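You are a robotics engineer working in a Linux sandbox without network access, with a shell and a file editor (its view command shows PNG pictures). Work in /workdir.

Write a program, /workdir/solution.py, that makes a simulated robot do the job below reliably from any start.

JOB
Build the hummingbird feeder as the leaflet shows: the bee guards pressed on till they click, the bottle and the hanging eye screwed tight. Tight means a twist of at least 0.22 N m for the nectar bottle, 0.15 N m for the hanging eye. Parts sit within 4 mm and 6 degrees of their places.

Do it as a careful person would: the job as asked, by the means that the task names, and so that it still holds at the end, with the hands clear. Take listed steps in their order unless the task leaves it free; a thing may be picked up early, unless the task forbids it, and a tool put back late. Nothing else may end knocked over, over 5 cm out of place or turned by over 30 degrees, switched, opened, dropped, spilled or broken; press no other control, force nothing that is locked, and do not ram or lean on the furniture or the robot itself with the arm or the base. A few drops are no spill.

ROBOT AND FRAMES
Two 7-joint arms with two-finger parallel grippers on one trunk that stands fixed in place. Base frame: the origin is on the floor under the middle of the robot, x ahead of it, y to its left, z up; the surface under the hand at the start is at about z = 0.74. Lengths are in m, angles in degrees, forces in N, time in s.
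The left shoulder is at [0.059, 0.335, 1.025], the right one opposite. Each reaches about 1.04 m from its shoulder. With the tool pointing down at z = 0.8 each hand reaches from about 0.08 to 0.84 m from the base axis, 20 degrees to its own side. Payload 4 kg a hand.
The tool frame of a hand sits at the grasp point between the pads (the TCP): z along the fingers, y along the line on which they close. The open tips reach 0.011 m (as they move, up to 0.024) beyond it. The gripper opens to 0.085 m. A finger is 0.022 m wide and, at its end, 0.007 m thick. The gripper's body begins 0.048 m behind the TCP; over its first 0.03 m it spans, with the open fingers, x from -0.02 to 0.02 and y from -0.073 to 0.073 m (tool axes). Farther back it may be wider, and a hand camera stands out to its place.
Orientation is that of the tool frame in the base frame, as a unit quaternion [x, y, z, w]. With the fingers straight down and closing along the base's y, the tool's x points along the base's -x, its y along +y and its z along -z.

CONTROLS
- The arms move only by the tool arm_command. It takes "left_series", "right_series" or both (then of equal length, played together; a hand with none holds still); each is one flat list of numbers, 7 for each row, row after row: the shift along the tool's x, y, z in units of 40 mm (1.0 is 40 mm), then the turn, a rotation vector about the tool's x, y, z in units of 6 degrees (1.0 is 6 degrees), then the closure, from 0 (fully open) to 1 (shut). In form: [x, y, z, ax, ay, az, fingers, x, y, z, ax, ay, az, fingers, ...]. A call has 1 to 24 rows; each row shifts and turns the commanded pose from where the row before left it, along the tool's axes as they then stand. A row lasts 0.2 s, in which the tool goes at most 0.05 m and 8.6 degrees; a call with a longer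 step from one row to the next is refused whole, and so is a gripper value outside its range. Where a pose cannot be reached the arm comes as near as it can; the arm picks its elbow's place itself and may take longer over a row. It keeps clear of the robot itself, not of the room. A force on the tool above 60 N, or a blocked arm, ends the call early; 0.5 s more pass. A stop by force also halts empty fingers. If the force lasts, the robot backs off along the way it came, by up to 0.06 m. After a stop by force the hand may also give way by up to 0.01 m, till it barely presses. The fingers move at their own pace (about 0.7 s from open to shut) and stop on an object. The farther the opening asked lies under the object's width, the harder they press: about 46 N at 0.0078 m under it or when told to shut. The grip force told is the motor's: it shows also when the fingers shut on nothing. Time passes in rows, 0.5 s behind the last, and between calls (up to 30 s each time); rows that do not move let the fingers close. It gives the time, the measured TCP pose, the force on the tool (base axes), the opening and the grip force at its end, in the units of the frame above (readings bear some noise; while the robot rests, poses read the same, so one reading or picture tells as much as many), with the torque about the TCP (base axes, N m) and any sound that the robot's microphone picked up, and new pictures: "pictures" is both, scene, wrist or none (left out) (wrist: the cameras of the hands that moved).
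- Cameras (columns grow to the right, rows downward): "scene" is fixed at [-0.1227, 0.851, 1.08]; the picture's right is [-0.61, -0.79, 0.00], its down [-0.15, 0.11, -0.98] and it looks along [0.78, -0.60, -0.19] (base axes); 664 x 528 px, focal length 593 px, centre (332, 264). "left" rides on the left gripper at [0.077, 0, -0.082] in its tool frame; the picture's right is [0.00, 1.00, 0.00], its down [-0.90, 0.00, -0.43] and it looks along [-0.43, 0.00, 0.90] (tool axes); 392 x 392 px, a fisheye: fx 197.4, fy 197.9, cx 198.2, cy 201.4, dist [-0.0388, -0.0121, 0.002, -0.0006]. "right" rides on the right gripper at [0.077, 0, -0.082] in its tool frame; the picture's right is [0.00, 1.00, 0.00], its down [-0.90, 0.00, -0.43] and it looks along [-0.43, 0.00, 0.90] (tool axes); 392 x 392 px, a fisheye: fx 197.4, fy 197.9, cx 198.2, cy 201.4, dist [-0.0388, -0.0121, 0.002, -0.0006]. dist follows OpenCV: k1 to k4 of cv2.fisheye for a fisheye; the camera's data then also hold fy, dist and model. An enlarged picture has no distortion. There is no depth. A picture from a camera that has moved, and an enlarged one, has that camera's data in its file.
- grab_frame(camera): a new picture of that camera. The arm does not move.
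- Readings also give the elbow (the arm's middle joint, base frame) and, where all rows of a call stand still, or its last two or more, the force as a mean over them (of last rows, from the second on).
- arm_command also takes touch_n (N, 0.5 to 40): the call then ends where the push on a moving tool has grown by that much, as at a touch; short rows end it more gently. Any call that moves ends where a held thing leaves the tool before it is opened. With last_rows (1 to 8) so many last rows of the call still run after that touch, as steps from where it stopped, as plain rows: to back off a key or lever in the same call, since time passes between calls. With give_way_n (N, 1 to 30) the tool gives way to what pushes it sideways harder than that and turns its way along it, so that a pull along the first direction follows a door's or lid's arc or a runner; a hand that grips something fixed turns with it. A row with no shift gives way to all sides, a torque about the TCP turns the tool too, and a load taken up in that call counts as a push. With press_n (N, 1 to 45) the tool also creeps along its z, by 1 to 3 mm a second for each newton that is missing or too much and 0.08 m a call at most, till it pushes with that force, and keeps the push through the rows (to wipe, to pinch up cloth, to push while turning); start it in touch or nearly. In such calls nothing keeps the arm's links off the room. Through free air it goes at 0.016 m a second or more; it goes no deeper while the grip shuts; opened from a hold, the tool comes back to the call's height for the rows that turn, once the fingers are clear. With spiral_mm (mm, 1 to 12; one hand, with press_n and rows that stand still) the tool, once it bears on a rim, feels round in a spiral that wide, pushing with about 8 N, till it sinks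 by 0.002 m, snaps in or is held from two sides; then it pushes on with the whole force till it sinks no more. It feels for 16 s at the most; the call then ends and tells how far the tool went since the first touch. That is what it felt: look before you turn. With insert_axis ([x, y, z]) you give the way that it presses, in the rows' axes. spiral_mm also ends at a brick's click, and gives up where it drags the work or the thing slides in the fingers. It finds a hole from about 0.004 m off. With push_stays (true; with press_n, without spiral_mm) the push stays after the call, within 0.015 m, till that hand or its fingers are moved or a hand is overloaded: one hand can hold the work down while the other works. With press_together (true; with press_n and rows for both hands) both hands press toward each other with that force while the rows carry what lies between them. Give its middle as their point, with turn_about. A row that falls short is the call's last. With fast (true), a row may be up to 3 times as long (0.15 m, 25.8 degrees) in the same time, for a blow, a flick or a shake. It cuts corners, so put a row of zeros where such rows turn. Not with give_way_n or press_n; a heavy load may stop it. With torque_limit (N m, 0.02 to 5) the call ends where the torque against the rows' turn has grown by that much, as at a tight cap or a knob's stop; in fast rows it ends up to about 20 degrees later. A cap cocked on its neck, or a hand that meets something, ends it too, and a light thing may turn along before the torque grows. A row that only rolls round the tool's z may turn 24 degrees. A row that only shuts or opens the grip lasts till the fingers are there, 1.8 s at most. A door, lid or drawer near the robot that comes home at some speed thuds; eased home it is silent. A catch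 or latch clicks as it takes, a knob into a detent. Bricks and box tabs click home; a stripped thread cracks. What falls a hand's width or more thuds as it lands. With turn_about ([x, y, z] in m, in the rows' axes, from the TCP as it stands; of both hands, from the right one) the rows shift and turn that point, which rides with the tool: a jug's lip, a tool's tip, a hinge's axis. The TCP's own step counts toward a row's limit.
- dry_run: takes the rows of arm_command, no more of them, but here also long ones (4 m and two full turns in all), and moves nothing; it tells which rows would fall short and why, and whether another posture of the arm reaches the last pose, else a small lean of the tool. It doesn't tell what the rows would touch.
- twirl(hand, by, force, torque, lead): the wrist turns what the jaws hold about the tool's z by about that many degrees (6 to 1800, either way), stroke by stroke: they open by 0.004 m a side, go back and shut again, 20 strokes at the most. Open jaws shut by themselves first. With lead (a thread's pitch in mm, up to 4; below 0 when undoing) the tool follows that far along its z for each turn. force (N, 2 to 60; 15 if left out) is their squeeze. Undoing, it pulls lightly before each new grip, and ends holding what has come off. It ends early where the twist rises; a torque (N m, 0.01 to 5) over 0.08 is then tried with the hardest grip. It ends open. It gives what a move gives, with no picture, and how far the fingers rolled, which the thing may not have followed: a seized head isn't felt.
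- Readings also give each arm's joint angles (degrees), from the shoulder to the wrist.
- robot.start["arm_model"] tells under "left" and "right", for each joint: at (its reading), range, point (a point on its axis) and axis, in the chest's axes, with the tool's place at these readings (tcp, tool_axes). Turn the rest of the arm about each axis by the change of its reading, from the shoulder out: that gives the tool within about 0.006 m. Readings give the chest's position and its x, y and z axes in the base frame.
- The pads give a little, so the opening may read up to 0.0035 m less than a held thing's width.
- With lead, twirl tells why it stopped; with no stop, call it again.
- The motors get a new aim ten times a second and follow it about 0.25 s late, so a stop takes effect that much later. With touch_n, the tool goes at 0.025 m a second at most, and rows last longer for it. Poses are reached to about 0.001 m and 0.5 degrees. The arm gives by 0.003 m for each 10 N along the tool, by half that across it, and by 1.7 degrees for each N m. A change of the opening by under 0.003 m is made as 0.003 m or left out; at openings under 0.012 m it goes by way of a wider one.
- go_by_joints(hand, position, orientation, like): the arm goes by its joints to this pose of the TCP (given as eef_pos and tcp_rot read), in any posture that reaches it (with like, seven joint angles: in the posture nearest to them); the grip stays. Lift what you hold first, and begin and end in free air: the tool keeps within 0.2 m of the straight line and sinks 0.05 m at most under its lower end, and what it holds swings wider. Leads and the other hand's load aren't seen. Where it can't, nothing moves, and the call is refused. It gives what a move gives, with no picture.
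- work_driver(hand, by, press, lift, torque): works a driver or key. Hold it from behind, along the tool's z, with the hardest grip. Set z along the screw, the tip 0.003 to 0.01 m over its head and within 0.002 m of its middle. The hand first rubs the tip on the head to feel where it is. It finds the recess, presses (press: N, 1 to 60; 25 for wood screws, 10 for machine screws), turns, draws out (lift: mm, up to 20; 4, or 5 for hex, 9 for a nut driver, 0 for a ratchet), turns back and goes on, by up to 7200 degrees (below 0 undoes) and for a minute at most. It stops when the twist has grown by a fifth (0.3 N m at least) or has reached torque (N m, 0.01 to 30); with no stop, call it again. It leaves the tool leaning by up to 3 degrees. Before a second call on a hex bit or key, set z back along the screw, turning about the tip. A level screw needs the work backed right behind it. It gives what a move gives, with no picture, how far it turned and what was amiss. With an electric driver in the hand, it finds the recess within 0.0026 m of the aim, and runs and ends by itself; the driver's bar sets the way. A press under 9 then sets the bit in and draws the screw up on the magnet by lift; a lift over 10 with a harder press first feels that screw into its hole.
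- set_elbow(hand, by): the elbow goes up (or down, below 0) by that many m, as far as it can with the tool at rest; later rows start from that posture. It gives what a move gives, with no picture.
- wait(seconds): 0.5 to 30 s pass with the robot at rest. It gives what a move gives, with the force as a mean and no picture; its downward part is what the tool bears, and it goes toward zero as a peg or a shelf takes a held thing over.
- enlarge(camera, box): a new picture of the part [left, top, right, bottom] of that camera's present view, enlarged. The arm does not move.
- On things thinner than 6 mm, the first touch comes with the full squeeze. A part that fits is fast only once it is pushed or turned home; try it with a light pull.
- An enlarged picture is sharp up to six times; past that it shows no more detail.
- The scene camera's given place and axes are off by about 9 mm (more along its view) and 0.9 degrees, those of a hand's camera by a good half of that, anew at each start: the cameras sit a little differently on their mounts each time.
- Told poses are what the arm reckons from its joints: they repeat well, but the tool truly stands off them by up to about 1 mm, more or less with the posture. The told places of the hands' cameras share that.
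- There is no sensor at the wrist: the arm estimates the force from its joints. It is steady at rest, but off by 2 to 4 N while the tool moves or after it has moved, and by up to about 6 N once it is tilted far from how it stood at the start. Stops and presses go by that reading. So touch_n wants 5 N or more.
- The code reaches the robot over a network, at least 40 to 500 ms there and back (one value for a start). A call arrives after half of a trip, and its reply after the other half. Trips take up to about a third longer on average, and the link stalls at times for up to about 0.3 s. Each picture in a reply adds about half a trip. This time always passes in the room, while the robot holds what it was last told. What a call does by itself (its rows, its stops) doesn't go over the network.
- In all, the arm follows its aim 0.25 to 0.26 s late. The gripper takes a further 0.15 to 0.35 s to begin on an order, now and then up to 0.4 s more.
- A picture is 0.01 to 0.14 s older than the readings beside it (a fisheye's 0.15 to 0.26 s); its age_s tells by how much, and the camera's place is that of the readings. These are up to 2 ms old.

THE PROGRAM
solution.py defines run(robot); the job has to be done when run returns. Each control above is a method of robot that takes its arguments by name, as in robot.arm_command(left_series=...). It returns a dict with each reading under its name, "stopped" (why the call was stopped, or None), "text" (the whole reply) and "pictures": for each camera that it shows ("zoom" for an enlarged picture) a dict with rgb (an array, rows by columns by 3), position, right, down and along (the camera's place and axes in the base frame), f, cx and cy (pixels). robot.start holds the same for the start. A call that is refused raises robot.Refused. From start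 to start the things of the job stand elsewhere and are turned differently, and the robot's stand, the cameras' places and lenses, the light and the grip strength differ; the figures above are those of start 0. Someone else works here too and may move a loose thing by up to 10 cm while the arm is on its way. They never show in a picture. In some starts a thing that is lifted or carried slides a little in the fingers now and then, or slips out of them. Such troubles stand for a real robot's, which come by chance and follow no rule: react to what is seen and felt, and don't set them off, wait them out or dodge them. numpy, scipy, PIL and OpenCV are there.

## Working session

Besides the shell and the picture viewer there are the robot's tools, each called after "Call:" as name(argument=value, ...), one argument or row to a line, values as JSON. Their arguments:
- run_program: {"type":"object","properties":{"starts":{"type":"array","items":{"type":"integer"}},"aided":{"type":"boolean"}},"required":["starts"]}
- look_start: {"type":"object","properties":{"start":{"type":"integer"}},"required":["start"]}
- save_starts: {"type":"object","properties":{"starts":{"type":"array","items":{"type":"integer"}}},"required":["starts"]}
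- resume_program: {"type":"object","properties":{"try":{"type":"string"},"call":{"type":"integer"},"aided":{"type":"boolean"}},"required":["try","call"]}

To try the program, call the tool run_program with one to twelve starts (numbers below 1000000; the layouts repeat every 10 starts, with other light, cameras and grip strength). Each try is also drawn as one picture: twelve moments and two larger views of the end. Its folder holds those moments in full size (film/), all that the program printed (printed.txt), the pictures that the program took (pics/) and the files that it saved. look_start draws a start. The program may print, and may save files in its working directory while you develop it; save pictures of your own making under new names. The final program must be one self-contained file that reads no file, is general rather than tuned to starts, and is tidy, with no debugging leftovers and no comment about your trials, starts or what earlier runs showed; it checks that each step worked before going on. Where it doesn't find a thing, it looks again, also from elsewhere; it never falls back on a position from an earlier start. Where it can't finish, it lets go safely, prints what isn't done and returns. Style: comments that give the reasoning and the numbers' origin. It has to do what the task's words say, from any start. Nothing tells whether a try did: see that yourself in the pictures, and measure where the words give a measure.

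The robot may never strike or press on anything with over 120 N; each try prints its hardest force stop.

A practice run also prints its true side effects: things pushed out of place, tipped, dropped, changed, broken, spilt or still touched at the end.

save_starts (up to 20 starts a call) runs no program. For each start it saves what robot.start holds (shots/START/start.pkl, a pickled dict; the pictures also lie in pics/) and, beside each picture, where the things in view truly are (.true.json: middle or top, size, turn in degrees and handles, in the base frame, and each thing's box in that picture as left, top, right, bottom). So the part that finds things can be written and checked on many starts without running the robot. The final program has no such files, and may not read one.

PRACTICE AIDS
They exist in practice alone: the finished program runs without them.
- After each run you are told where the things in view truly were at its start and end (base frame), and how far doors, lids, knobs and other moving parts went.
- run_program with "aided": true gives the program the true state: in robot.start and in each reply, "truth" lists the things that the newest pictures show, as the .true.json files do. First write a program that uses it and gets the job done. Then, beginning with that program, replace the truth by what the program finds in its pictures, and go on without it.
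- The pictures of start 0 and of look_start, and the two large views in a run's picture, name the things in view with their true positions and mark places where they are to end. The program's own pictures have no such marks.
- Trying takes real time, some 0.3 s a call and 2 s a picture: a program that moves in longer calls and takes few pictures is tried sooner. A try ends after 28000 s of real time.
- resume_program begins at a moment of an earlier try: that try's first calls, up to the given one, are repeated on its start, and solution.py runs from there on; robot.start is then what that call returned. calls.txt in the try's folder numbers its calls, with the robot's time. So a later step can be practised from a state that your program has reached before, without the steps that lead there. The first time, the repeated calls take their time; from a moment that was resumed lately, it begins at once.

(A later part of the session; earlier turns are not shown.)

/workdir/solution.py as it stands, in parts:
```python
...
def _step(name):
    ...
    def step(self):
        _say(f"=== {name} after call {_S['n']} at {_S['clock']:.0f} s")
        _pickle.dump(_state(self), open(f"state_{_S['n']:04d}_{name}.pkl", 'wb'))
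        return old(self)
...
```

```bash
cd /workdir; cat src/6_plan.py
```

```text
# ---------------------------------------------------------------- planning

HOVER = 0.06   # from this far over a grasp, the camera sees the part between the open fingers


@dataclass
class Grasp:
    arm: Arm
    part: Part
    grip: Grip
    tool: Pose
    cost: float
    style: tuple = ()    # grasps of one style differ only by a turn about the part's axis
    goal: Pose = None    # where the part goes from there ...
    seat: Pose = None    # ... and, if that is on the feeder, the same in the base's frame

    @cached_property
    def hold(self):
        return self.tool.inverse() @ self.part.pose

    @property
    def tilt(self):
        return round(float(np.degrees(np.arctan2(self.tool.R[2, 0], -self.tool.R[2, 2]))))


def pads_at(contact, side, tilt, depth, width):
    """The tool's pose that centres the pads on the contact point, with their lowest corner so far under it."""
    R, slope, sign = aim(side, tilt), np.tan(np.radians(max(abs(tilt), 0.01))), np.copysign(1, tilt)
    # At the height of the contact a pad, 22 mm wide, reaches this far behind and ahead of its corner.
    behind = depth * slope
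    ahead = min(depth / slope, 0.022 * np.hypot(1, slope) - behind)
    corner = contact - UP * depth - level(side) * sign * (ahead - behind) / 2
    return Pose(corner + R @ [0.011 * sign, 0, -fingertip(width)], R)


def withdrawn(tool, kind):
    """Where the fingers are clear of that kind of part: straight up, or back along themselves if they lie flat."""
    return tool + (UP * 0.04 if tool.lean > 140 else -tool.axis * (0.035 + kind.shape.radius / 2))


class Planner:
    """Chooses grasps, places and ways that the arms can reach and that keep clear of everything."""

    def __init__(self, room, fitter, helper):
        self.room, self.fitter, self.helper = room, fitter, helper   # the fitter is the arm that mounts the parts
        self.random, self.doubt = np.random.default_rng(0), 0

    def whim(self):
        """A random cost that grows with each failure, so that the next try goes about it differently."""
        return min(0.3 * self.doubt, 1.2) * self.random.random()

    def crowding(self, *parts):
        """A function that tells the cost of how near the hand comes to things other than these parts."""
        tiers = [(cost, self.room.relief(margin, self.room.others(*parts)))
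                 for margin, cost in ((0.012, 0), (0.005, 0.25), (0.0025, 1))]

        def cost(opening, *tools):
            points = np.vstack([tool(hand_points(opening)) for tool in tools])
            return next((cost for cost, relief in tiers if self.room.headroom(relief, points) > 0), np.inf)
        return cost

    def route(self, arm, end):
        """Poses that lead straight up, in an arch over everything on the way, and straight down to the end."""
        poses, cloud = arm.between(arm.goal, end), arm.cloud()
        # The margin exceeds half the step between the poses. The floor clears a lying bottle that was not seen.
        relief = np.maximum(self.room.relief(0.028, self.room.others(arm.load)), TABLE + 0.046)
        heights = np.array([pose.p[2] + max(0, 0.014 - self.room.headroom(relief, pose(cloud))) for pose in poses])
        for _ in range(len(poses) ** 2):
            heights[1:-1] = np.maximum(heights[1:-1], (heights[:-2] + heights[2:]) / 2)
        poses = [Pose(pose.p * FLAT + UP * height, pose.R) for pose, height in zip(poses, heights)]
        return poses + [end] * int(heights[-1] > end.p[2] + MM)

    def raised(self, arm, pose):
        """The pose, raised as far as needed to keep the hand well clear."""
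        relief = self.room.relief(0.03, self.room.others(arm.load))
        return pose + UP * max(0, 0.02 - self.room.headroom(relief, pose(arm.cloud())))

    def vantage(self, arm, point, distance):
        """An easy pose from which to look down on the point."""
        poses = [self.raised(arm, arm.viewpoint(point, arm.heading(point) + side, tilt, distance))
                 for side in (0, -40, 40) for tilt in (25, 5, 45)]
        return min(poses, key=lambda pose: arm.strain(pose) + self.whim())

    def grasps(self, arm, part, more_tilts):
        pose, floor, grip = part.pose, part.floor, part.kind.upright
        if pose.lean < 20:
            grips, sides, tilts = [grip], pose.yaw + grip.first + np.arange(0, 360, grip.step), grip.tilts + more_tilts
        else:
            # The fingers close across the axis and lean so that they end up leaning as much the other way.
            grips, tilts = part.kind.lying, (45, 57, 35, 20, 0, -15, -30)
            sides = azimuth(pose.axis) + np.arange(0, 360, 180 if pose.lean < 170 else 30)
        for grip, (k, side), (rank, tilt) in product(grips, enumerate(sides), enumerate(tilts)):
            # A ring is taken by its left and right wall in turn, which keeps the perch's spokes out of the way.
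            contact = pose(UP * grip.at * MM) - (-1) ** k * grip.aside * MM * level(side - 90)
            square = pads_at(contact, side, tilt, min(grip.depth * MM, contact[2] - floor - MM), grip.width * MM)
            for bank in grip.banks:
                tool = square.turned(level(side) * bank, contact)
                elsewhere = not arm.goal.near(tool + UP * HOVER, 0.02, 10)
                cost = (0.15 * rank + grips.index(grip) + abs(bank) / 5 + arm.strain(tool, tool + UP * (HOVER + 0.01))
                        + elsewhere * (0.4 + self.whim()))
                if cost < np.inf:
                    yield Grasp(arm, part, grip, tool, cost, (tilt, bank, k % 2, grip))

    def choose(self, arms, parts, onward, more_tilts=()):
        """The best grasp of one of these parts, counting the cost of the best goal that onward() gives for it."""
        options = [grasp for arm in arms for part in parts for grasp in self.grasps(arm, part, more_tilts)]
        crowding = {part: self.crowding(part) for part in parts}
        own = {part: self.room.relief(0.003, [part]) for part in parts}
        best, ahead = None, {}
        for grasp in sorted(options, key=lambda grasp: grasp.cost):
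            if best and grasp.cost > best.cost:
                break
            points = hand_points(grasp.grip.wide)
            if self.room.headroom(own[grasp.part], grasp.tool(points[points[:, 2] < -0.047])) < 0:
                continue
            grasp.cost += crowding[grasp.part](grasp.grip.wide, grasp.tool)
            style = (grasp.arm, grasp.style)
            if grasp.cost < np.inf and style not in ahead:
                ahead[style] = onward(grasp, crowding[grasp.part], best.cost - grasp.cost if best else np.inf)
            grasp.cost += ahead.get(style, 0)
            if grasp.cost < (best.cost if best else np.inf):
                best = grasp
        return best if best and onward(best, crowding[best.part]) < np.inf else None

    def next_move(self, parts):
        """Takes one of the parts to the feeder, or else to where that can be done. Some failures ask for the latter."""
        upright = [part for part in parts if part.pose.lean < 20]
        return self.choose([self.fitter], upright, self.onto_feeder) or self.relocation(parts)

    def relocation(self, parts):
        """Takes one of the parts to a free place, with either hand and leaning far out if need be."""
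        for part in sorted(parts, key=lambda part: apart(part.middle, self.fitter.shoulder) + 0.3 * self.whim()):
            grasp = self.choose([self.fitter, self.helper], [part], self.onto_table, (32, 45, 55))
            if grasp:
                return grasp
        return None

    def in_place(self, parts):
        return self.choose([self.fitter], parts, lambda *_: 0)

    def berth(self, distance=0.64):
        """Where the feeder stands once it is drawn to within that distance of the fitter's shoulder."""
        place = self.room.one(BASE_KIND).pose.p
        return place - level(self.fitter.heading(place)) * max(0, apart(place, self.fitter.shoulder) - distance)

    def off_berth(self, points):
        """How far the points lie outside the ring, where the feeder stands or is to stand."""
        places = np.linspace(self.room.one(BASE_KIND).pose.p, self.berth(), 4)
        return np.linalg.norm((points[:, None] - places) * FLAT, axis=-1).min(axis=1) - RING_RADIUS

    def in_berth(self, part):
        # The bottle can be taken from one direction only, and then wants room for a finger.
        return part.floor < TABLE + 0.005 and self.off_berth(part.points).min() < (0.03 if part.kind is BOTTLE_KIND else 0.01)

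    def free_seats(self, kind):
        """The places on the base that still want a part of that kind."""
        places = [POST_CIRCLE * level(72 * k) for k in range(5)] if kind.count == 5 else [np.zeros(3)]
        return [Pose(place + UP * kind.fitting.seat * MM) for place in places
                if all(apart(place, part.seat.p) > 0.02 for part in self.room.mounted(kind))]

    def onto_feeder(self, grasp, crowding, limit=np.inf):
        """Gives the grasp its best seat, and tells the cost of that if it is under the limit."""
        arm, kind, base = grasp.arm, grasp.part.kind, self.room.one(BASE_KIND).pose
        fitting, best = kind.fitting, limit
        low, high = (UP * (height - fitting.seat) * MM for height in (fitting.entered - 4, fitting.clear + 10))
        for place in self.free_seats(kind):
            # Spokes go in line with the posts, and a petal points outward; the other parts may face any way.
            for turn in range(0, 360, 72 if kind.shape.period == 72 else 15):
                seat = Pose(place.p, spin(UP * turn))
                tool = base @ seat @ grasp.hold.inverse()
                cost = arm.strain(tool + low, tool + high) + self.whim()
                if cost < best:
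                    cost += crowding(fitting.release, tool + low)
                if cost < best:
                    best, grasp.seat, grasp.goal = cost, seat, base @ seat
        return best if best < limit else np.inf

    def spots(self, arm, part):
        """The best free places on the table for that part to stand, each with its cost."""
        room, radius = self.room, np.linalg.norm(part.kind.shape.corners * FLAT, axis=1).max()
        places = room.grid(12).reshape(-1, 3)
        gap, edge = (cv2.distanceTransform(np.uint8(mask), cv2.DIST_L2, 5)[room.cells(places)] * room.CELL - radius
                     for mask in (room.relief(0, room.others(part)) < TABLE + MM, room.top))
        from_fitter, from_arm, from_part = (np.linalg.norm((places - point) * FLAT, axis=1)
                                            for point in (self.fitter.shoulder, arm.shoulder, part.middle))
        # With its fingers straight down a hand reaches 0.66 m from its shoulder; tilting them adds to that.
        reach = 0.66 + Arm.HAND * np.sin(np.radians(part.kind.upright.tilts[0]))
        good = (gap > 0.015) & (edge > 0.04) & (self.off_berth(places) > radius + 0.04) & (from_fitter < reach)
        tall = part.kind.shape.middle[2]   # a tall part is in the way of the hand farther off
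        cost = (np.abs(from_fitter - 0.56) / 0.25 + np.maximum(from_arm - 0.62, 0) / 0.1 + from_part / 0.6
                + ramp(-gap, -0.06 - tall, -0.015) * (1 + 25 * tall) + ramp(-edge, -0.11, -0.04))
        spots = []
        for entry in sorted(zip(cost[good], places[good]), key=lambda entry: entry[0]):
            if len(spots) < 16 and all(apart(entry[1], place) > 0.045 for _, place in spots):
                spots.append(entry)
        return spots

    def righting(self, grip, pose, crowding):
        """The cost of standing a part up where it lies at that pose, for the arm that does it more easily."""
        side, tilt = azimuth(-pose.axis), 45 if pose.lean < 95 else 57
        before = pads_at(pose(UP * grip.at * MM), side, tilt, grip.depth * MM, grip.width * MM)
        after = Pose(pose.p * FLAT + UP * TABLE, spin(swing(pose.axis, UP)) @ pose.R) @ pose.inverse() @ before
        cost = min(arm.strain(before, before + UP * HOVER, after) for arm in (self.fitter, self.helper))
        return cost + crowding(grip.wide, before, after) if cost < np.inf else cost

    def onto_table(self, grasp, crowding, limit=np.inf):
        """Gives the grasp a goal on the table from which the fitter can go on, and tells the cost of that."""
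        arm, part, best = grasp.arm, grasp.part, limit
        shape, axis = part.kind.shape, part.pose.axis
        lean = np.degrees(np.arctan2(-axis @ level(grasp.tool.yaw), axis[2]))
        lean = np.copysign(180, grasp.tilt) if abs(lean) > 170 else lean
        # A part on its head is righted in two goes. One that cannot be righted is laid so that it can be.
        ways = [(0, lean if abs(lean) < 110 else np.copysign(100, lean))] + [(4, 0)] * int(20 < abs(lean) < 170)
        stances = [(cost, shape.lying_as(aim(side, grasp.tilt - turn) @ grasp.hold.R, np.zeros(3), TABLE))
                   for cost, turn in ways for side in range(0, 360, 20)]
        stances = [(cost, goal, goal @ grasp.hold.inverse()) for cost, goal in stances]
        stances = [entry for entry in stances if entry[2](hand_points(grasp.grip.wide))[:, 2].min() > TABLE]
        near = self.room.relief(0.01, self.room.others(part))
        for (place_cost, place), (way_cost, goal, tool) in product(self.spots(arm, part), stances):
            goal, tool, cost = goal + place * FLAT, tool + place * FLAT, place_cost + way_cost + self.whim()
            if cost < best:
                cost += arm.strain(tool, tool + UP * HOVER, withdrawn(tool, part.kind))
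            if cost < best and goal.lean > 20:
                cost += self.righting(part.kind.lying[0], goal, crowding)
            if cost < best:
                cost += crowding(grasp.grip.wide, tool, withdrawn(tool, part.kind))
            if cost < best and self.room.headroom(near, goal(shape.corners)) > -MM:
                best, grasp.seat, grasp.goal = cost, None, goal
        return best if best < limit else np.inf

    def anchor(self, arm, kind):
        """The best grasp of a mounted part of that kind by which to hold the whole feeder."""
        grip, centre, options = kind.anchor, self.room.one(BASE_KIND).pose.p, []
        for part in self.room.mounted(kind):
            contact, crowding = part.pose(UP * grip.at * MM), self.crowding(part)
            sides = [azimuth(centre - contact)] if kind.count > 1 else arm.heading(centre) + np.arange(-60, 61, 12)
            for side, (rank, tilt) in product(sides, enumerate(grip.tilts)):
                tool = pads_at(contact, side, tilt, grip.depth * MM, grip.width * MM)
                tools = (tool, withdrawn(tool, kind))
                cost = (0.5 * rank + abs(nearest(side - arm.heading(centre), 0)) / 90 + arm.strain(*tools)
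                        + crowding(grip.wide, *tools) + self.whim())
                options.append(Grasp(arm, part, grip, tool, cost))
        best = min(options, key=lambda grasp: grasp.cost)
        return best if best.cost < np.inf else None
```

```bash
cd /workdir; sed -n 1,300p src/7_job.py
```

```text
# ---------------------------------------------------------------- handling

class Hands:
    """Finding, taking and putting down. The left hand mounts; the right one fetches from afar and holds."""
    # Four enlargements that together cover the table in front of a hand, in fisheye pixels.
    TILES = [(79, 116, 208, 253), (93, 43, 207, 134), (188, 116, 318, 253), (190, 43, 304, 134)]

    def __init__(self, robot):
        self.link, self.room = Link(robot), Room()
        self.left, self.right = Arm(self.link, 'left'), Arm(self.link, 'right')
        self.plan = Planner(self.room, self.left, self.right)

    @property
    def base(self):
        return self.room.one(BASE_KIND)

    def go(self, arm, end):
        if arm.goal.near(end, 0.015, 12):
            if not arm.goal.near(end, 0.0025, 2):
                arm.glide(end)
            return
        way = self.plan.route(arm, end)
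        if not arm.reaches(way):
            # A stop in free air, with the elbow up and the wrist unwound, opens most ways.
            hub = Pose(np.array([0.46, 0.33 * arm.side, 1.05]), aim(0, 10))
            ways = [self.plan.route(arm, hub)] + [[arm.goal + UP * rise] for rise in (0.25, 0.15, 0.08)]
            way = next(filter(arm.reaches, ways), None)
            if way:
                arm.glide(*way)
                arm.jump(hub)
            way = self.plan.route(arm, end)
            if not arm.reaches(way):
                raise Trouble(f'the {arm.name} hand finds no way')
        arm.glide(*way)

    def park(self, arm):
        self.go(arm, Pose(np.array([0.4, 0.56 * arm.side, 1.0]), aim(20 * arm.side)))

    def travel(self, arm, end):
        """Goes there once the other hand, unless it holds something, is out of the way."""
        other = self.right if arm is self.left else self.left
        if other.grasp is None:
            self.park(other)
        self.go(arm, end)

    def scan(self, arm):
        return [arm.picture(box) for box in self.TILES] + [arm.picture()]

    def take_in(self, views):
        for view in views:
            self.room.chart(view)
        for view in sorted(views, key=lambda view: view.lens is not None):   # the sharp ones first
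            self.room.notice(view)

    def survey(self):
        """Maps the table and corrects the places of both hand cameras."""
        self.room.forget()
        self.left.jump(lookout(0.5, 0.42))
        self.right.jump(lookout(0.5, -0.2))
        views = {arm: self.scan(arm) for arm in (self.left, self.right)}
        self.take_in(views[self.left] + views[self.right])
        self.calibrate(self.right)
        self.travel(self.left, lookout(0.5, 0.14))
        views[self.left] += self.scan(self.left)
        self.take_in(views[self.left][-5:])
        self.calibrate(self.left)
        self.room.forget()
        for arm, seen in views.items():
            for view in seen:
                view.mount(arm.mount)
        self.take_in(views[self.left] + views[self.right])
        self.find(BASE_KIND)
        self.base.seat = Pose(np.zeros(3))

    def calibrate(self, arm):
        """Sees one flat part from near and far and from opposite sides; only the true mount makes them agree."""
        marks = [part for part in self.room.loose(FLOWER_KIND) + self.room.loose(GASKET_KIND) if part.pose.lean < 20]
        marks.sort(key=lambda part: abs(apart(part.middle, arm.shoulder) - 0.5) + 0.08 * (part.kind is GASKET_KIND))
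        for mark in marks:
            shape, heading = mark.kind.shape, arm.heading(mark.middle)
            poses = [self.plan.raised(arm, arm.viewpoint(mark.middle + aside * level(heading), heading + side, 0, far))
                     for side, far, aside in ((-90, 0.27, 0.05), (-90, 0.15, 0), (90, 0.15, 0), (90, 0.27, -0.07))]
            if arm.strain(*poses) == np.inf:
                continue
            views = [arm.look(mark.middle, 0.06)]
            for pose in poses:
                self.go(arm, pose)
                views.append(arm.look(mark.middle, 0.04))
            # An error along the camera's axis makes the mark look higher or lower than it is.
            turns, spread = range(0, 72, 12) if shape.period else (0,), [0.02, 0.02, 0.015, 0, 0, 15]
            fits = [fit(view, shape, mark.pose, 0.022, turns, spread) for view in views]
            fits, mount = [found for found in fits if found.support > 0.45], arm.mount
            if len(fits) < 4:
                self.room.notice(arm.picture())
                continue
            pose = Pose(fits[-1].pose.p * FLAT + UP * mark.floor, fits[-1].pose.R)
            for _ in range(3):
                mount, pose, miss = calibrate([found.edges for found in fits], pose, mount)
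                fits = [fit(found.edges.view, shape, pose, 0.003) for found in fits]
                fits = [found for found in fits if found.support > 0.4]
                if len(fits) < 4:
                    break
            if len(fits) >= 4 and miss < 1.5:
                arm.mount = mount
                return
        raise Trouble(f'the {arm.name} camera could not be checked')

    def find(self, kind):
        """The loose parts of that kind. If none is known, both hands look over the table from ever new places."""
        for x, y in product((0.52, 0.63), (0.14, 0.45, -0.15, -0.4)):
            if self.room.loose(kind):
                break
            arm = self.left if y > 0 else self.right
            self.travel(arm, lookout(x, y + 0.08 * self.plan.whim()))
            self.take_in(self.scan(arm))
        parts = self.room.loose(kind)
        if not parts:
            raise Trouble(f'no {kind.name} is to be seen')
        return [part for part in parts if part.floor > TABLE + 0.005] or parts   # first what lies on the feeder

    def overlook(self, point):
        """Looks at that place and round it from higher up."""
        arm = self.left if apart(point, self.left.shoulder) < apart(point, self.right.shoulder) + 0.2 else self.right
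        self.travel(arm, self.plan.vantage(arm, point, 0.3))
        if apart(point, self.base.pose.p) < 0.2:
            self.track(arm)
        self.room.notice(arm.look(point, 0.14))
        self.room.notice(arm.picture())

    def locate(self, arm, reach=0.012):
        """Finds the feeder in a new picture, by its ring once that is on, and tells whether it did."""
        guide = (self.room.mounted(RING_KIND) or [self.base])[0]
        view = arm.look(guide.middle, guide.kind.shape.radius + reach)
        if arm.load:
            view.hide(arm.load.kind.shape, arm.pose @ arm.hold)
        for part in self.room.mounted(BOTTLE_KIND, MOAT_KIND):
            view.hidden |= view.paint(part.kind.shape.pieces, part.pose, 2)
        found = fit(view, guide.kind.shape, guide.pose, reach, range(-36, 36, 6))
        if found.support < 0.45 or found.seen < 40:
            return False
        self.room.move_base(found.pose @ guide.seat.inverse())
        return True

    def track(self, arm):
        """Finds the feeder from where the hand is, or else from higher up and as far off as it may have been moved."""
        if not self.locate(arm):
            self.go(arm, self.plan.vantage(arm, self.base.middle, 0.3))
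            self.locate(arm, 0.11)
            if not self.locate(arm, 0.02):
                raise Trouble('the feeder is not where it was')

    def confirm(self, arm, part):
        """Measures the part from close by, and notes whatever else has changed round it."""
        kind = part.kind
        if part.floor > TABLE + 0.005:
            self.track(arm)
        self.room.notice(arm.picture())
        if part in self.room.parts:
            view = arm.look(part.middle, kind.shape.radius + 0.015)
            if part.seat is not None:
                found = fit(view, kind.face(part.pose), part.pose, 0.004, range(-90, 90, 15))
            else:
                # A long part that lies half under the hand could be taken the wrong way round afresh.
                known = fit(view, kind.shape, part.pose, 0.01) if kind.leans[0] and part.pose.lean > 20 else Fit(None)
                found = identify(view, kind, view.project(part.middle), part.floor, 0.012, known)
            if found.support > 0.4:
                part.pose, part.sharpness = found.pose, view.scale(part.middle)
                return
            if part.seat is None:
                self.room.parts.remove(part)
        raise Trouble(f'the {kind.name} is not where it was seen')

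    def take(self, parts, decide):
        """Takes one of the parts as decide() plans it, before and after a close look. Gives the grasp, or None."""
        grasp = decide(parts)
        for _ in range(4):
            if grasp is None:
                return None
            arm, part, planned = grasp.arm, grasp.part, grasp.tool
            arm.asked = grasp.grip.wide * MM
            self.travel(arm, planned + UP * HOVER)
            self.confirm(arm, part)
            grasp = decide([part])
            if grasp and grasp.arm is arm and grasp.tool.near(planned, 0.012, 12):
                self.close(grasp, grasp.tool + UP * HOVER)
                arm.load, arm.hold = part, arm.pose.inverse() @ part.pose
                arm.hold.p[1] = grasp.hold.p[1]   # the fingers centre it
                return grasp
        raise Trouble(f'the {part.kind.name} looks different each time')

    def close(self, grasp, start):
        """Feels its way from the start to the grasp and shuts the fingers."""
        arm, name = grasp.arm, grasp.part.kind.name
        arm.asked = grasp.grip.wide * MM
        self.travel(arm, start)
        if abs(arm.opening - arm.asked) > 0.004:
            arm.grip(arm.asked)
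        arm.grasp = grasp
        if not arm.feel(grasp.tool, 0.003):
            raise Trouble(f'the fingers met something on their way to the {name}')
        arm.grip(grasp.grip.tight * MM)
        if not arm.holds(grasp.grip):
            raise Trouble(f'the fingers missed the {name}')

    def let_go(self, arm):
        """Opens the fingers and draws them back."""
        grip, part = arm.grasp.grip, arm.grasp.part
        on_feeder = part.seat is not None and grip is part.kind.upright
        arm.relax()
        arm.load = None
        arm.grip((part.kind.fitting.release if on_feeder else grip.wide) * MM)
        arm.grasp = None
        arm.glide(withdrawn(arm.goal, part.kind))

    def set_down(self, grasp):
        arm, part = grasp.arm, grasp.part
        tool = grasp.goal @ arm.hold.inverse()
        self.travel(arm, tool + UP * 0.015)
        arm.feel(tool + -UP * 0.004, 0.007, 0.004)
        lean = min(part.kind.leans, key=lambda lean: abs(lean - grasp.goal.lean))
        yaw = azimuth(grasp.goal.axis) if lean else grasp.goal.yaw
        part.pose, part.sharpness = part.kind.shape.resting(grasp.goal(part.kind.shape.middle), TABLE, lean, yaw), 0
        self.let_go(arm)

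    def free(self, arm):
        """Gets the hand empty and clear, whatever it was doing. A loose part goes back on the table."""
        part = arm.load
        if part and part.seat is None:
            if not arm.holds(arm.grasp.grip):
                self.room.parts.remove(part)   # it fell, and has to be found anew
                arm.load = None
            else:
                part.pose = arm.pose @ arm.hold
                grasp = Grasp(arm, part, arm.grasp.grip, arm.pose, 0)
                if self.plan.onto_table(grasp, self.plan.crowding(part)) < np.inf:
                    return self.set_down(grasp)
                arm.feel(arm.goal + -UP * (part.floor - TABLE + 0.005), np.inf)
                part.pose = arm.pose @ arm.hold
        if arm.grasp:
            self.let_go(arm)

    def recover(self):
        """Frees both hands and looks at the place where the step went wrong."""
        busy = min((self.left, self.right), key=lambda arm: (arm.grasp is None, arm.pose.p[2]))
        place = busy.pose.p * FLAT + UP * TABLE
        for arm in (self.right, self.left):
            for _ in range(4):
                with suppress(Trouble):
                    self.free(arm)
                    break
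        if self.left.grasp is None and self.right.grasp is None and self.room.mounted(BASE_KIND):
            with suppress(Trouble):
                self.overlook(place)


def lookout(x, y):
    return Pose(np.array([x, y, 1.04]), aim(0, 25))


# --------------------------------------------------------------------- job

@dataclass(frozen=True)
class Thread:
    pitch: float
    angle: float     # from the first touch to the seat
    twist: float     # N m aimed at
    steps: tuple     # degrees between two readings, far from that twist and near it
    anchor: Kind     # the part by which the other hand holds the feeder


# The arm's torque readings scatter by 0.1 N m, so both twists lie that much twice over above what is asked.
# Held by a guard the feeder gives some 70 degrees for each N m; held by the bottle it is far stiffer.
THREADS = {BOTTLE_KIND: Thread(0.003, 720, 0.5, (5, 2), GUARD_KIND),
           EYE_KIND: Thread(0.001, 1440, 0.38, (1.5, 0.5), BOTTLE_KIND)}


class Job(Hands):
    PATIENCE = 9   # failures in a row before it gives up
    NUDGES = [(0, 0), (0, 0), (1.3, 0), (-1.3, 0), (0, 1.3), (0, -1.3)]   # mm, for a part that stands on the rim

    def build(self):
        """Works through the leaflet, and gives the kinds of part that are not done."""
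        steps = [(BASE_KIND, self.begin), (RING_KIND, self.fit_ring), (GASKET_KIND, self.fit_gasket),
                 (FLOWER_KIND, self.fit_flower), (GUARD_KIND, self.fit_guard), (BOTTLE_KIND, self.fit_bottle),
                 (MOAT_KIND, self.fit_moat), (EYE_KIND, self.fit_eye)]
        for index, (kind, step) in enumerate(steps):
            while sum(part.done for part in self.room.mounted(kind)) < kind.count:
                try:
                    step()
                    self.plan.doubt = 0
                except Trouble as trouble:
                    print(f'{kind.name}: {trouble}')
                    self.plan.doubt += 1
                    self.recover()
                    if self.plan.doubt >= self.PATIENCE or self.left.grasp or self.right.grasp:
                        return [kind for kind, _ in steps[index:]]
        return []

    def begin(self):
        self.survey()
```

```bash
cd /workdir; sed -n 301,600p src/7_job.py
```

```text
        self.base.done = True

    def relocate(self, parts):
        """Moves one of these parts to a free place on the table."""
        grasp = self.take(parts, self.plan.relocation)
        if grasp is None:
            raise Trouble('a part that is in the way cannot be moved')
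        self.set_down(grasp)

    def fetch(self, kind):
        """Gets a part of that kind into the left hand, upright and fit for a seat, and gives the grasp."""
        for _ in range(6):
            parts = self.find(kind)
            grasp = self.take(parts, self.plan.next_move)
            if grasp is None:   # they are hemmed in
                self.relocate([other for other in self.room.loose() for part in parts if other not in parts
                               and apart(other.middle, part.middle) < other.kind.shape.radius + 0.1])
            elif grasp.seat is None:
                self.set_down(grasp)
            else:
                return grasp
        raise Trouble('it cannot be brought to the feeder')

    def make_room(self):
        """Clears the table where the feeder stands and where it is to stand, as far out as its ring."""
        for _ in range(8):
            parts = [part for part in self.room.loose() if part.kind is not RING_KIND and self.plan.in_berth(part)]
            if not parts:
                return
            self.relocate(parts)

    def draw_near(self, limit):
        """Slides the feeder to within that distance of the left shoulder, where the upright hand reaches over it."""
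        arm = self.left
        if apart(self.base.pose.p, arm.shoulder) < limit:
            return
        self.make_room()
        self.travel(arm, self.plan.vantage(arm, self.base.middle, 0.22))
        self.track(arm)
        self.hold_feeder(arm, BOTTLE_KIND if self.room.mounted(BOTTLE_KIND) else BASE_KIND)
        shift = self.plan.berth(limit - 0.008) - self.base.pose.p
        arm.glide(arm.goal + shift, step=0.008)
        self.room.move_base(self.base.pose + shift)
        self.let_go(arm)
        self.track(arm)

    def hold_feeder(self, arm, kind):
        grasp = self.plan.anchor(arm, kind)
        if grasp is None:
            raise Trouble(f'the {arm.name} hand cannot get hold of the feeder')
        self.close(grasp, withdrawn(grasp.tool, kind))

    def line_up(self, grasp):
        """Holds the part just short of its seat, measures both from that one place and gives the seat's pose."""
        arm, kind = grasp.arm, grasp.part.kind
        fitting = kind.fitting
        for _ in range(3):
            goal = self.base.pose @ grasp.seat
            tool = goal @ arm.hold.inverse() + UP * (fitting.clear - fitting.seat) * MM
            start = tool + -level(tool.yaw) * fitting.short * MM
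            self.travel(arm, start)
            self.track(arm)
            if not (self.base.pose @ grasp.seat).near(goal, 0.008, 8):
                self.plan.onto_feeder(grasp, self.plan.crowding(grasp.part))
            elif arm.goal.near(start, 0.01, 10):
                break
        else:
            raise Trouble('the feeder does not stay in its place')
        held, guess = arm.pose @ arm.hold, Pose(self.base.pose(grasp.seat.p * FLAT), self.base.pose.R)
        shape = kind.face(held)
        view = arm.look(held(shape.middle), shape.radius + 0.008)
        # The wide ring may droop in the fingers; the other parts keep the height and lean at which they were taken.
        spread = [0.005, 0.005, 0.003, 3, 3, 3] if kind is RING_KIND else None
        found = fit(view, shape, held, 0.003 if kind is EYE_KIND else 0.006, spread=spread)
        if found.support < 0.35 or not arm.holds(grasp.grip):
            raise Trouble('it has slid in the fingers')
        arm.hold = arm.pose.inverse() @ found.pose
        view = arm.look(guess(fitting.spigot.middle), 0.06 if kind is RING_KIND else 0.025)
        view.hide(kind.shape, found.pose)
        spigot = fit(view, fitting.spigot, guess, 0.005 if fitting.spigot is STUD else 0.0035)
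        pose = spigot.pose if spigot.support > 0.35 else guess
        return pose @ Pose(grasp.seat.p * UP, grasp.seat.R)

    def insert(self, arm, goal, fitting):
        """Lowers the part onto that seat, and tells whether it went on."""
        def at(height):
            return goal.p * FLAT + UP * (TABLE + height * MM)

        arm.glide(*(Pose(at(height), goal.R) @ arm.hold.inverse() for height in (fitting.clear, fitting.top + 5)),
                  step=0.02)
        # A joint that reverses sticks for a moment and throws the hand off by up to 1 mm, so it is set right on the way.
        for height in (fitting.top + 3, fitting.top + 1.5):
            arm.glide(arm.goal + (at(height) - arm.pose(arm.hold.p)))
        end = arm.goal + -UP * (arm.pose(arm.hold.p) - at(fitting.entered - 10))[2]
        return arm.feel(end, 0.01, fitting.pace * MM)

    def put_on(self, kind):
        """Fetches a part and sets it on its seat. The left hand still holds it."""
        grasp = self.fetch(kind)
        arm, part = grasp.arm, grasp.part
        for nudge in self.NUDGES:
            goal = self.line_up(grasp) + aim(arm.goal.yaw) @ [*nudge, 0] * MM
            self.link.sounds = ''
            if self.insert(arm, goal, kind.fitting):
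                part.seat, part.pose = grasp.seat, self.base.pose @ grasp.seat
                return part
            arm.glide(arm.goal + UP * 0.01)
        raise Trouble('it does not go on')

    def check(self, part):
        """Looks whether the part sits in its place. If not, it counts as loose again."""
        arm, kind = self.left, part.kind
        self.track(arm)
        view = arm.look(part.middle, kind.shape.radius + 0.012)
        found = fit(view, kind.shape, part.pose, 0.005, range(-36, 36, 6) if kind.shape.period else (0,))
        if found.support > 0.35 and found.pose.near(part.pose, 0.004, 4):
            part.done = True
            return
        part.seat, part.sharpness = None, 0
        if found.support > 0.35:
            part.pose = found.pose
        raise Trouble('it does not sit right')

    def press(self, arm, limit):
        """Pushes down, giving way sideways, until something clicks or the push reaches the limit in N."""
        for depth in [0.01] + [0.004] * 12:
            force = arm.read('wrist_force')
            if 'snap' in self.link.sounds or force[2] > limit:
                break
            arm.push(force * FLAT * 0.3 * MM * (force[2] > 10) - UP * depth)
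        arm.relax()
        return 'snap' in self.link.sounds

    def touch_down(self, point, opening):
        """Brings the left fingertips, that far apart, down on what lies at the point; tells the height they stop at."""
        arm = self.left
        tools = [pads_at(point + UP * 0.003, arm.heading(point), tilt, 0.003, opening) for tilt in (0, 10, 20, 30)]
        tool = next((tool for tool in tools if arm.strain(tool, tool + UP * 0.04) < 0.8), tools[-1])
        arm.asked = opening
        self.travel(arm, tool + UP * 0.025)
        arm.grip(opening)
        arm.feel(tool + -UP * 0.004, 0.007)
        return arm.pose.p[2] - tool.p[2]

    def fit_ring(self):
        ring = self.room.one(RING_KIND)
        if ring is None or ring.seat is None:
            self.make_room()
            ring = self.put_on(RING_KIND)
            self.let_go(self.left)
        # From now on the ring shows where the feeder is, so its place on the base is measured with care.
        self.travel(self.left, self.plan.vantage(self.left, self.base.middle, 0.22))
        self.track(self.left)
        view = self.left.look(self.base.middle, RING_RADIUS + 0.005)
        rim, posts = fit(view, RING, ring.pose, 0.004), fit(view, POSTS, self.base.pose, 0.004, range(-36, 36, 3))
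        if min(rim.support, posts.support) < 0.35:
            raise Trouble('the ring and the posts are not seen clearly')
        self.base.pose, ring.pose, ring.seat = posts.pose, rim.pose, posts.pose.inverse() @ rim.pose
        if abs(nearest(ring.seat.yaw, 0, 72)) > 3.5:
            ring.seat = None
            raise Trouble('its spokes are not in line with the posts')
        ring.done = True

    def fit_gasket(self):
        if not self.room.mounted(GASKET_KIND):
            self.draw_near(0.65)
            self.put_on(GASKET_KIND)
            self.let_go(self.left)
        # It was let go at the top of the neck and may have caught on the thread; fingers astride the neck push it home.
        gasket = self.room.one(GASKET_KIND)
        self.track(self.left)
        if self.touch_down(gasket.pose(UP * 0.006), 0.033) > 0.003:
            self.press(self.left, 15)
        self.left.glide(self.left.goal + UP * 0.05)
        self.check(gasket)

    def fit_flower(self):
        flower = next((part for part in self.room.mounted(FLOWER_KIND) if not part.done), None)
        if flower is None:
            flower = self.put_on(FLOWER_KIND)
            self.let_go(self.left)
        self.check(flower)

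    def fit_guard(self):
        arm = self.left
        guard = next((part for part in self.room.mounted(GUARD_KIND) if not part.done), None)
        if guard is None:
            guard = self.put_on(GUARD_KIND)
            guard.done = self.press(arm, 44)   # more would slide it through the fingers
            self.let_go(arm)
        if not guard.done:
            self.travel(arm, self.plan.vantage(arm, guard.middle, 0.18))
            self.check(guard)
            guard.done, self.link.sounds = False, ''
            self.touch_down(guard.pose(UP * 0.016), 0)
            guard.done = self.press(arm, 50)   # the arm stops itself at 60 N
            arm.glide(arm.goal + UP * 0.03)
        if not guard.done:
            raise Trouble('it does not click')

    def fit_moat(self):
        if not self.room.mounted(MOAT_KIND):
            self.put_on(MOAT_KIND)
            self.let_go(self.left)
        self.check(self.room.one(MOAT_KIND))

    def fit_bottle(self):
        self.screw_on(BOTTLE_KIND)

    def fit_eye(self):
        self.screw_on(EYE_KIND)

    def screw_on(self, kind):
        self.draw_near(0.666)
        if not self.room.mounted(kind):
            self.put_on(kind)
        elif not self.take(self.room.mounted(kind), self.plan.in_place):
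            raise Trouble('it cannot be taken hold of again')
        part = self.left.load
        self.run_down(part)
        self.hold_feeder(self.right, THREADS[kind].anchor)
        self.tighten(part)
        height = (self.left.pose(self.left.hold.p)[2] - TABLE) / MM
        part.done = height < kind.fitting.seat + 3
        part.seat = Pose(part.seat.p, self.base.pose.R.T @ spin(UP * (self.left.pose @ self.left.hold).yaw))
        self.room.move_base(self.base.pose)
        self.let_go(self.left)
        self.let_go(self.right)
        if not part.done:
            raise Trouble('it is tight, but not down on its seat')

    def regrip(self, part):
        """Takes a new hold half a turn back, and bears on the thread with a few N."""
        arm = self.left
        arm.push(UP * (arm.pose.p - arm.goal.p)[2])
        held = arm.pose @ arm.hold
        arm.grip(part.kind.fitting.release * MM)
        arm.roll(-180)
        arm.grip(0)
        if not arm.holds(arm.grasp.grip):
            raise Trouble('the fingers missed it')
        arm.hold = arm.pose.inverse() @ held
        arm.push(-UP * 0.003)

    def run_down(self, part):
        """Screws the part on with one hand until it seats, which shows by the light feeder turning along."""
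        arm, thread = self.left, THREADS[part.kind]
        arm.push(-UP * 0.003)
        while part.wound < thread.angle - 61:
            if arm.twist > 70:
                self.regrip(part)
            by = min(thread.angle - 60 - part.wound, 100 - arm.twist)
            arm.roll(by, thread.pitch)
            part.wound += by
        # The rest goes slowly: a jerk would turn the loose ring and flowers on the base.
        self.locate(arm)
        for _ in range(18):
            if arm.twist > 80:
                self.regrip(part)
            before = self.base.pose.yaw
            arm.roll(30, thread.pitch, 6)
            part.wound += 30
            if self.locate(arm) and nearest(self.base.pose.yaw - before, 0, 72) < -8:
                if arm.twist > 50:
                    self.regrip(part)
                    self.locate(arm)
                return
        raise Trouble('its thread does not take')

    def tighten(self, part):
        """Turns on in small steps, against the right hand, until both arms feel the twist."""
        arm, holder, thread = self.left, self.right, THREADS[part.kind]

        def borne():
            lever = holder.pose.p - arm.pose.p
            return -holder.read('torque')[2] - np.cross(lever, holder.read('wrist_force'))[2]

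        zero, twists, turned = borne(), [(0, 0)] * 4, 0
        while turned < 150:
            if arm.twist > 140:
                self.regrip(part)
            step = thread.steps[int(np.mean(twists[-2:]) > 0.6 * thread.twist)]
            arm.roll(step, thread.pitch)
            turned += step
            twists.append((arm.read('torque')[2], borne() - zero))
            turning, holding = np.mean(twists[-4:], axis=0)
            if turning > thread.twist and (holding > 0.7 * thread.twist or turning > 1.5 * thread.twist):
                return
        raise Trouble('it does not get tight')


def run(robot):
    job = Job(robot)
    undone = job.build()
    for arm in (job.right, job.left):
        with suppress(Trouble):
            job.park(arm)
    print('Not done: ' + ', '.join(kind.name for kind in undone) if undone else 'The feeder is built.')
```

View /workdir/runs/012_start50/film.png

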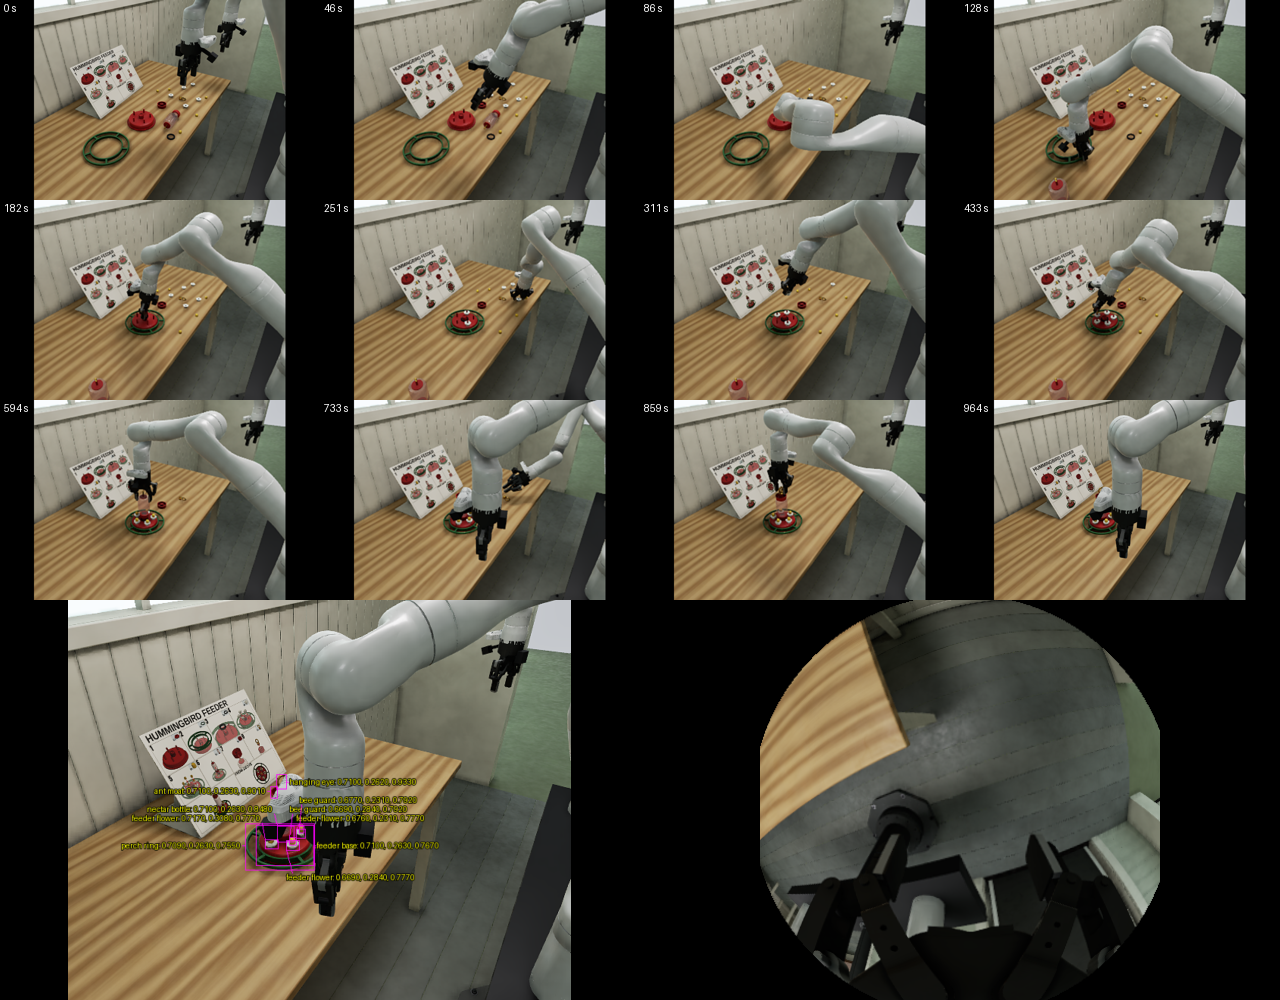

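```bash
cd /workdir; cp solution.py bak/sol_012.py; cp -r src bak/src_012; for s in 50 51 52 53 54 55 56 57; do echo "== $s"; grep -E '^(===|!!!|   MOUNT|REFUSED)' runs/012_start$s/log.txt | sed 's/=== fit_//; s/ after call / #/' | cut -c1-70 | tr '\n' '|'; echo; done
```

```text
== 50
   MOUNT right -0.84,-2.84,-3.26,0.07,-0.05,0.01|   MOUNT left 2.40,-0.51,1.40,0.45,0.18,-0.07|ring #49 at 69 s|!!! [111] perch ring: stopped in row 5 (left hand): the held thing lef|ring #78 at 119 s|gasket #100 at 148 s|flower #138 at 193 s|flower #158 at 218 s|flower #178 at 242 s|flower #209 at 278 s|!!! [319] flower: the feeder does not stay in its place|flower #251 at 338 s|!!! [349] flower: the fingers missed the flower|flower #266 at 356 s|flower #287 at 385 s|guard #307 at 412 s|guard #331 at 444 s|guard #353 at 472 s|guard #388 at 514 s|guard #411 at 542 s|bottle #431 at 567 s|moat #500 at 679 s|eye #526 at 715 s|!!! [733] hanging eye: stopped in row 4 (right hand): the held thing l|eye #545 at 746 s|!!! [963] The feeder is built.|
== 51
   MOUNT right 0.78,-0.41,3.43,0.08,-0.32,-0.25|   MOUNT left -1.41,3.15,3.32,0.52,-0.50,-0.11|ring #49 at 69 s|!!! [108] perch ring: it has slid in the fingers|ring #85 at 121 s|gasket #111 at 155 s|!!! [158] gasket: the gasket is not where it was seen|gasket #120 at 161 s|flower #147 at 194 s|!!! [205] flower: the fingers missed the flower|flower #162 at 211 s|flower #182 at 236 s|flower #202 at 261 s|flower #224 at 292 s|flower #245 at 322 s|guard #267 at 352 s|guard #292 at 384 s|guard #313 at 412 s|guard #335 at 440 s|guard #357 at 467 s|bottle #378 at 494 s|!!! [494] nectar bottle: a part that is in the way cannot be moved|bottle #383 at 497 s|!!! [497] nectar bottle: a part that is in the way cannot be moved|bottle #388 at 501 s|!!! [501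] nectar bottle: a part that is in the way cannot be moved|bottle #393 at 506 s|!!! [506] nectar bottle: a part that is in the way cannot be moved|bottle #398 at 510 s|!!! [510] nectar bottle: a part that is in the way cannot be moved|bottle #403 at 514 s|!!! [514] nectar bottle: a part that is in the way cannot be moved|bottle #408 at 519 s|!!! [519] nectar bottle: a part that is in the way cannot be moved|bottle #413 at 524 s|!!! [524] nectar bottle: a part that is in the way cannot be moved|bottle #418 at 527 s|!!! [527] nectar bottle: a part that is in the way cannot be moved|!!! [538] Not done: nectar bottle, ant moat, hanging eye|
== 52
   MOUNT right -3.27,-1.11,-4.36,-0.00,0.04,-0.34|   MOUNT left -6.11,4.69,10.69,-0.19,0.36,0.21|ring #49 at 80 s|!!! [92] perch ring: the nectar bottle is not where it was seen|ring #59 at 98 s|!!! [106] perch ring: the nectar bottle is not where it was seen|ring #68 at 113 s|!!! [121] perch ring: the nectar bottle is not where it was seen|ring #77 at 127 s|!!! [134] perch ring: the nectar bottle is not where it was seen|ring #86 at 139 s|!!! [145] perch ring: the nectar bottle is not where it was seen|ring #95 at 152 s|!!! [160] perch ring: the nectar bottle is not where it was seen|ring #104 at 166 s|!!! [174] perch ring: the nectar bottle is not where it was seen|ring #113 at 180 s|gasket #148 at 243 s|flower #186 at 299 s|flower #206 at 329 s|flower #226 at 358 s|flower #246 at 387 s|flower #266 at 417 s|guard #298 at 469 s|guard #320 at 504 s|guard #354 at 552 s|guard #374 at 583 s|guard #395 at 616 s|bottle #417 at 648 s|!!! [663] nectar bottle: stopped in row 5 (left hand): the held thing |bottle #434 at 672 s|moat #505 at 798 s|eye #531 at 840 s|!!! [854] hanging eye: the fingers missed the hanging eye|eye #546 at 869 s|!!!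 [1179] The feeder is built.|
== 53
   MOUNT right -2.28,8.64,6.14,0.37,-0.68,-0.47|   MOUNT left -0.02,-3.07,-3.61,0.15,-0.20,-0.23|ring #49 at 70 s|gasket #100 at 158 s|!!! [186] gasket: the fingers missed the gasket|gasket #125 at 197 s|!!! [211] gasket: the fingers missed the gasket|gasket #139 at 220 s|!!! [234] gasket: the fingers missed the gasket|gasket #153 at 244 s|flower #186 at 285 s|flower #206 at 313 s|flower #226 at 337 s|flower #250 at 367 s|flower #270 at 392 s|guard #307 at 449 s|guard #331 at 481 s|guard #352 at 510 s|guard #410 at 575 s|guard #433 at 604 s|bottle #455 at 631 s|!!! [756] nectar bottle: it is tight, but not down on its seat|bottle #545 at 768 s|!!! [848] nectar bottle: it is tight, but not down on its seat|bottle #611 at 862 s|moat #665 at 948 s|eye #694 at 985 s|!!! [1257] The feeder is built.|
== 54
   MOUNT right 2.45,2.59,9.17,-0.46,0.17,0.55|   MOUNT left 9.86,1.58,-10.97,0.36,-0.10,0.49|ring #49 at 68 s|gasket #83 at 119 s|!!! [143] gasket: the fingers missed the gasket|gasket #107 at 149 s|!!! [160] gasket: the fingers missed the gasket|gasket #121 at 166 s|flower #148 at 197 s|flower #168 at 221 s|flower #207 at 258 s|flower #227 at 281 s|flower #247 at 305 s|guard #267 at 328 s|guard #300 at 364 s|guard #321 at 387 s|!!! [412] bee guard: the feeder does not stay in its place|guard #359 at 423 s|guard #394 at 460 s|!!! [485] bee guard: the feeder does not stay in its place|guard #432 at 497 s|guard #455 at 522 s|bottle #476 at 547 s|moat #579 at 692 s|eye #604 at 724 s|!!! [946] The feeder is built.|
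== 55
   MOUNT right 1.11,5.69,0.79,-0.15,-0.27,1.00|   MOUNT left -10.16,-1.82,5.72,0.23,-0.13,0.20|ring #64 at 86 s|gasket #90 at 121 s|!!! [130] gasket: the fingers missed the gasket|gasket #104 at 136 s|!!! [147] gasket: the fingers missed the gasket|gasket #119 at 153 s|flower #152 at 194 s|flower #172 at 217 s|flower #203 at 250 s|flower #223 at 276 s|flower #254 at 310 s|guard #278 at 343 s|guard #312 at 384 s|guard #334 at 413 s|guard #357 at 442 s|guard #378 at 471 s|bottle #434 at 526 s|!!! [656] nectar bottle: it is tight, but not down on its seat|bottle #524 at 665 s|moat #552 at 704 s|eye #578 at 739 s|!!! [972] The feeder is built.|
== 56
   MOUNT right 0.84,-6.31,-2.51,-0.36,0.42,0.17|   MOUNT left 7.58,-1.22,-3.06,-0.46,-0.61,-0.19|ring #49 at 63 s|!!! [73] perch ring: the nectar bottle is not where it was seen|ring #58 at 76 s|gasket #92 at 117 s|flower #118 at 149 s|flower #139 at 173 s|flower #160 at 197 s|flower #181 at 220 s|flower #218 at 272 s|guard #254 at 325 s|guard #275 at 349 s|guard #298 at 373 s|guard #319 at 397 s|guard #343 at 424 s|bottle #365 at 448 s|!!! [452] nectar bottle: the nectar bottle is not where it was seen|bottle #373 at 456 s|!!! [459] nectar bottle: the nectar bottle is not where it was seen|bottle #381 at 462 s|!!! [466] nectar bottle: the nectar bottle is not where it was seen|bottle #389 at 469 s|!!! [473] nectar bottle: the nectar bottle is not where it was seen|bottle #397 at 477 s|!!! [486] nectar bottle: the nectar bottle is not where it was seen|bottle #412 at 488 s|moat #498 at 616 s|eye #524 at 646 s|!!! [875] The feeder is built.|
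== 57
   MOUNT right -3.29,-0.53,10.32,-0.24,-0.06,0.28|   MOUNT left -1.64,-6.94,0.60,0.14,0.00,0.41|ring #80 at 118 s|gasket #156 at 247 s|!!! [272] gasket: the fingers missed the gasket|gasket #180 at 279 s|flower #206 at 315 s|flower #227 at 343 s|!!! [347] flower: the flower is not where it was seen|flower #236 at 351 s|flower #268 at 391 s|flower #289 at 419 s|flower #309 at 446 s|guard #330 at 475 s|guard #351 at 505 s|guard #371 at 532 s|guard #392 at 559 s|guard #414 at 588 s|bottle #435 at 616 s|!!! [625] nectar bottle: the nectar bottle is not where it was seen|bottle #445 at 631 s|!!! [637] nectar bottle: the nectar bottle is not where it was seen|bottle #453 at 641 s|!!! [645] nectar bottle: the nectar bottle is not where it was seen|bottle #461 at 650 s|!!! [655] nectar bottle: the nectar bottle is not where it was seen|bottle #469 at 659 s|!!! [663] nectar bottle: the nectar bottle is not where it was seen|bottle #477 at 669 s|!!! [676] nectar bottle: the nectar bottle is not where it was seen|bottle #485 at 680 s|!!! [684] nectar bottle: the nectar bottle is not where it was seen|bottle #493 at 689 s|!!! [694] nectar bottle: the nectar bottle is not where it was seen|bottle #501 at 699 s|!!! [705] nectar bottle: the nectar bottle is not where it was seen|!!! [714] Not done: nectar bottle, ant moat, hanging eye|
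```

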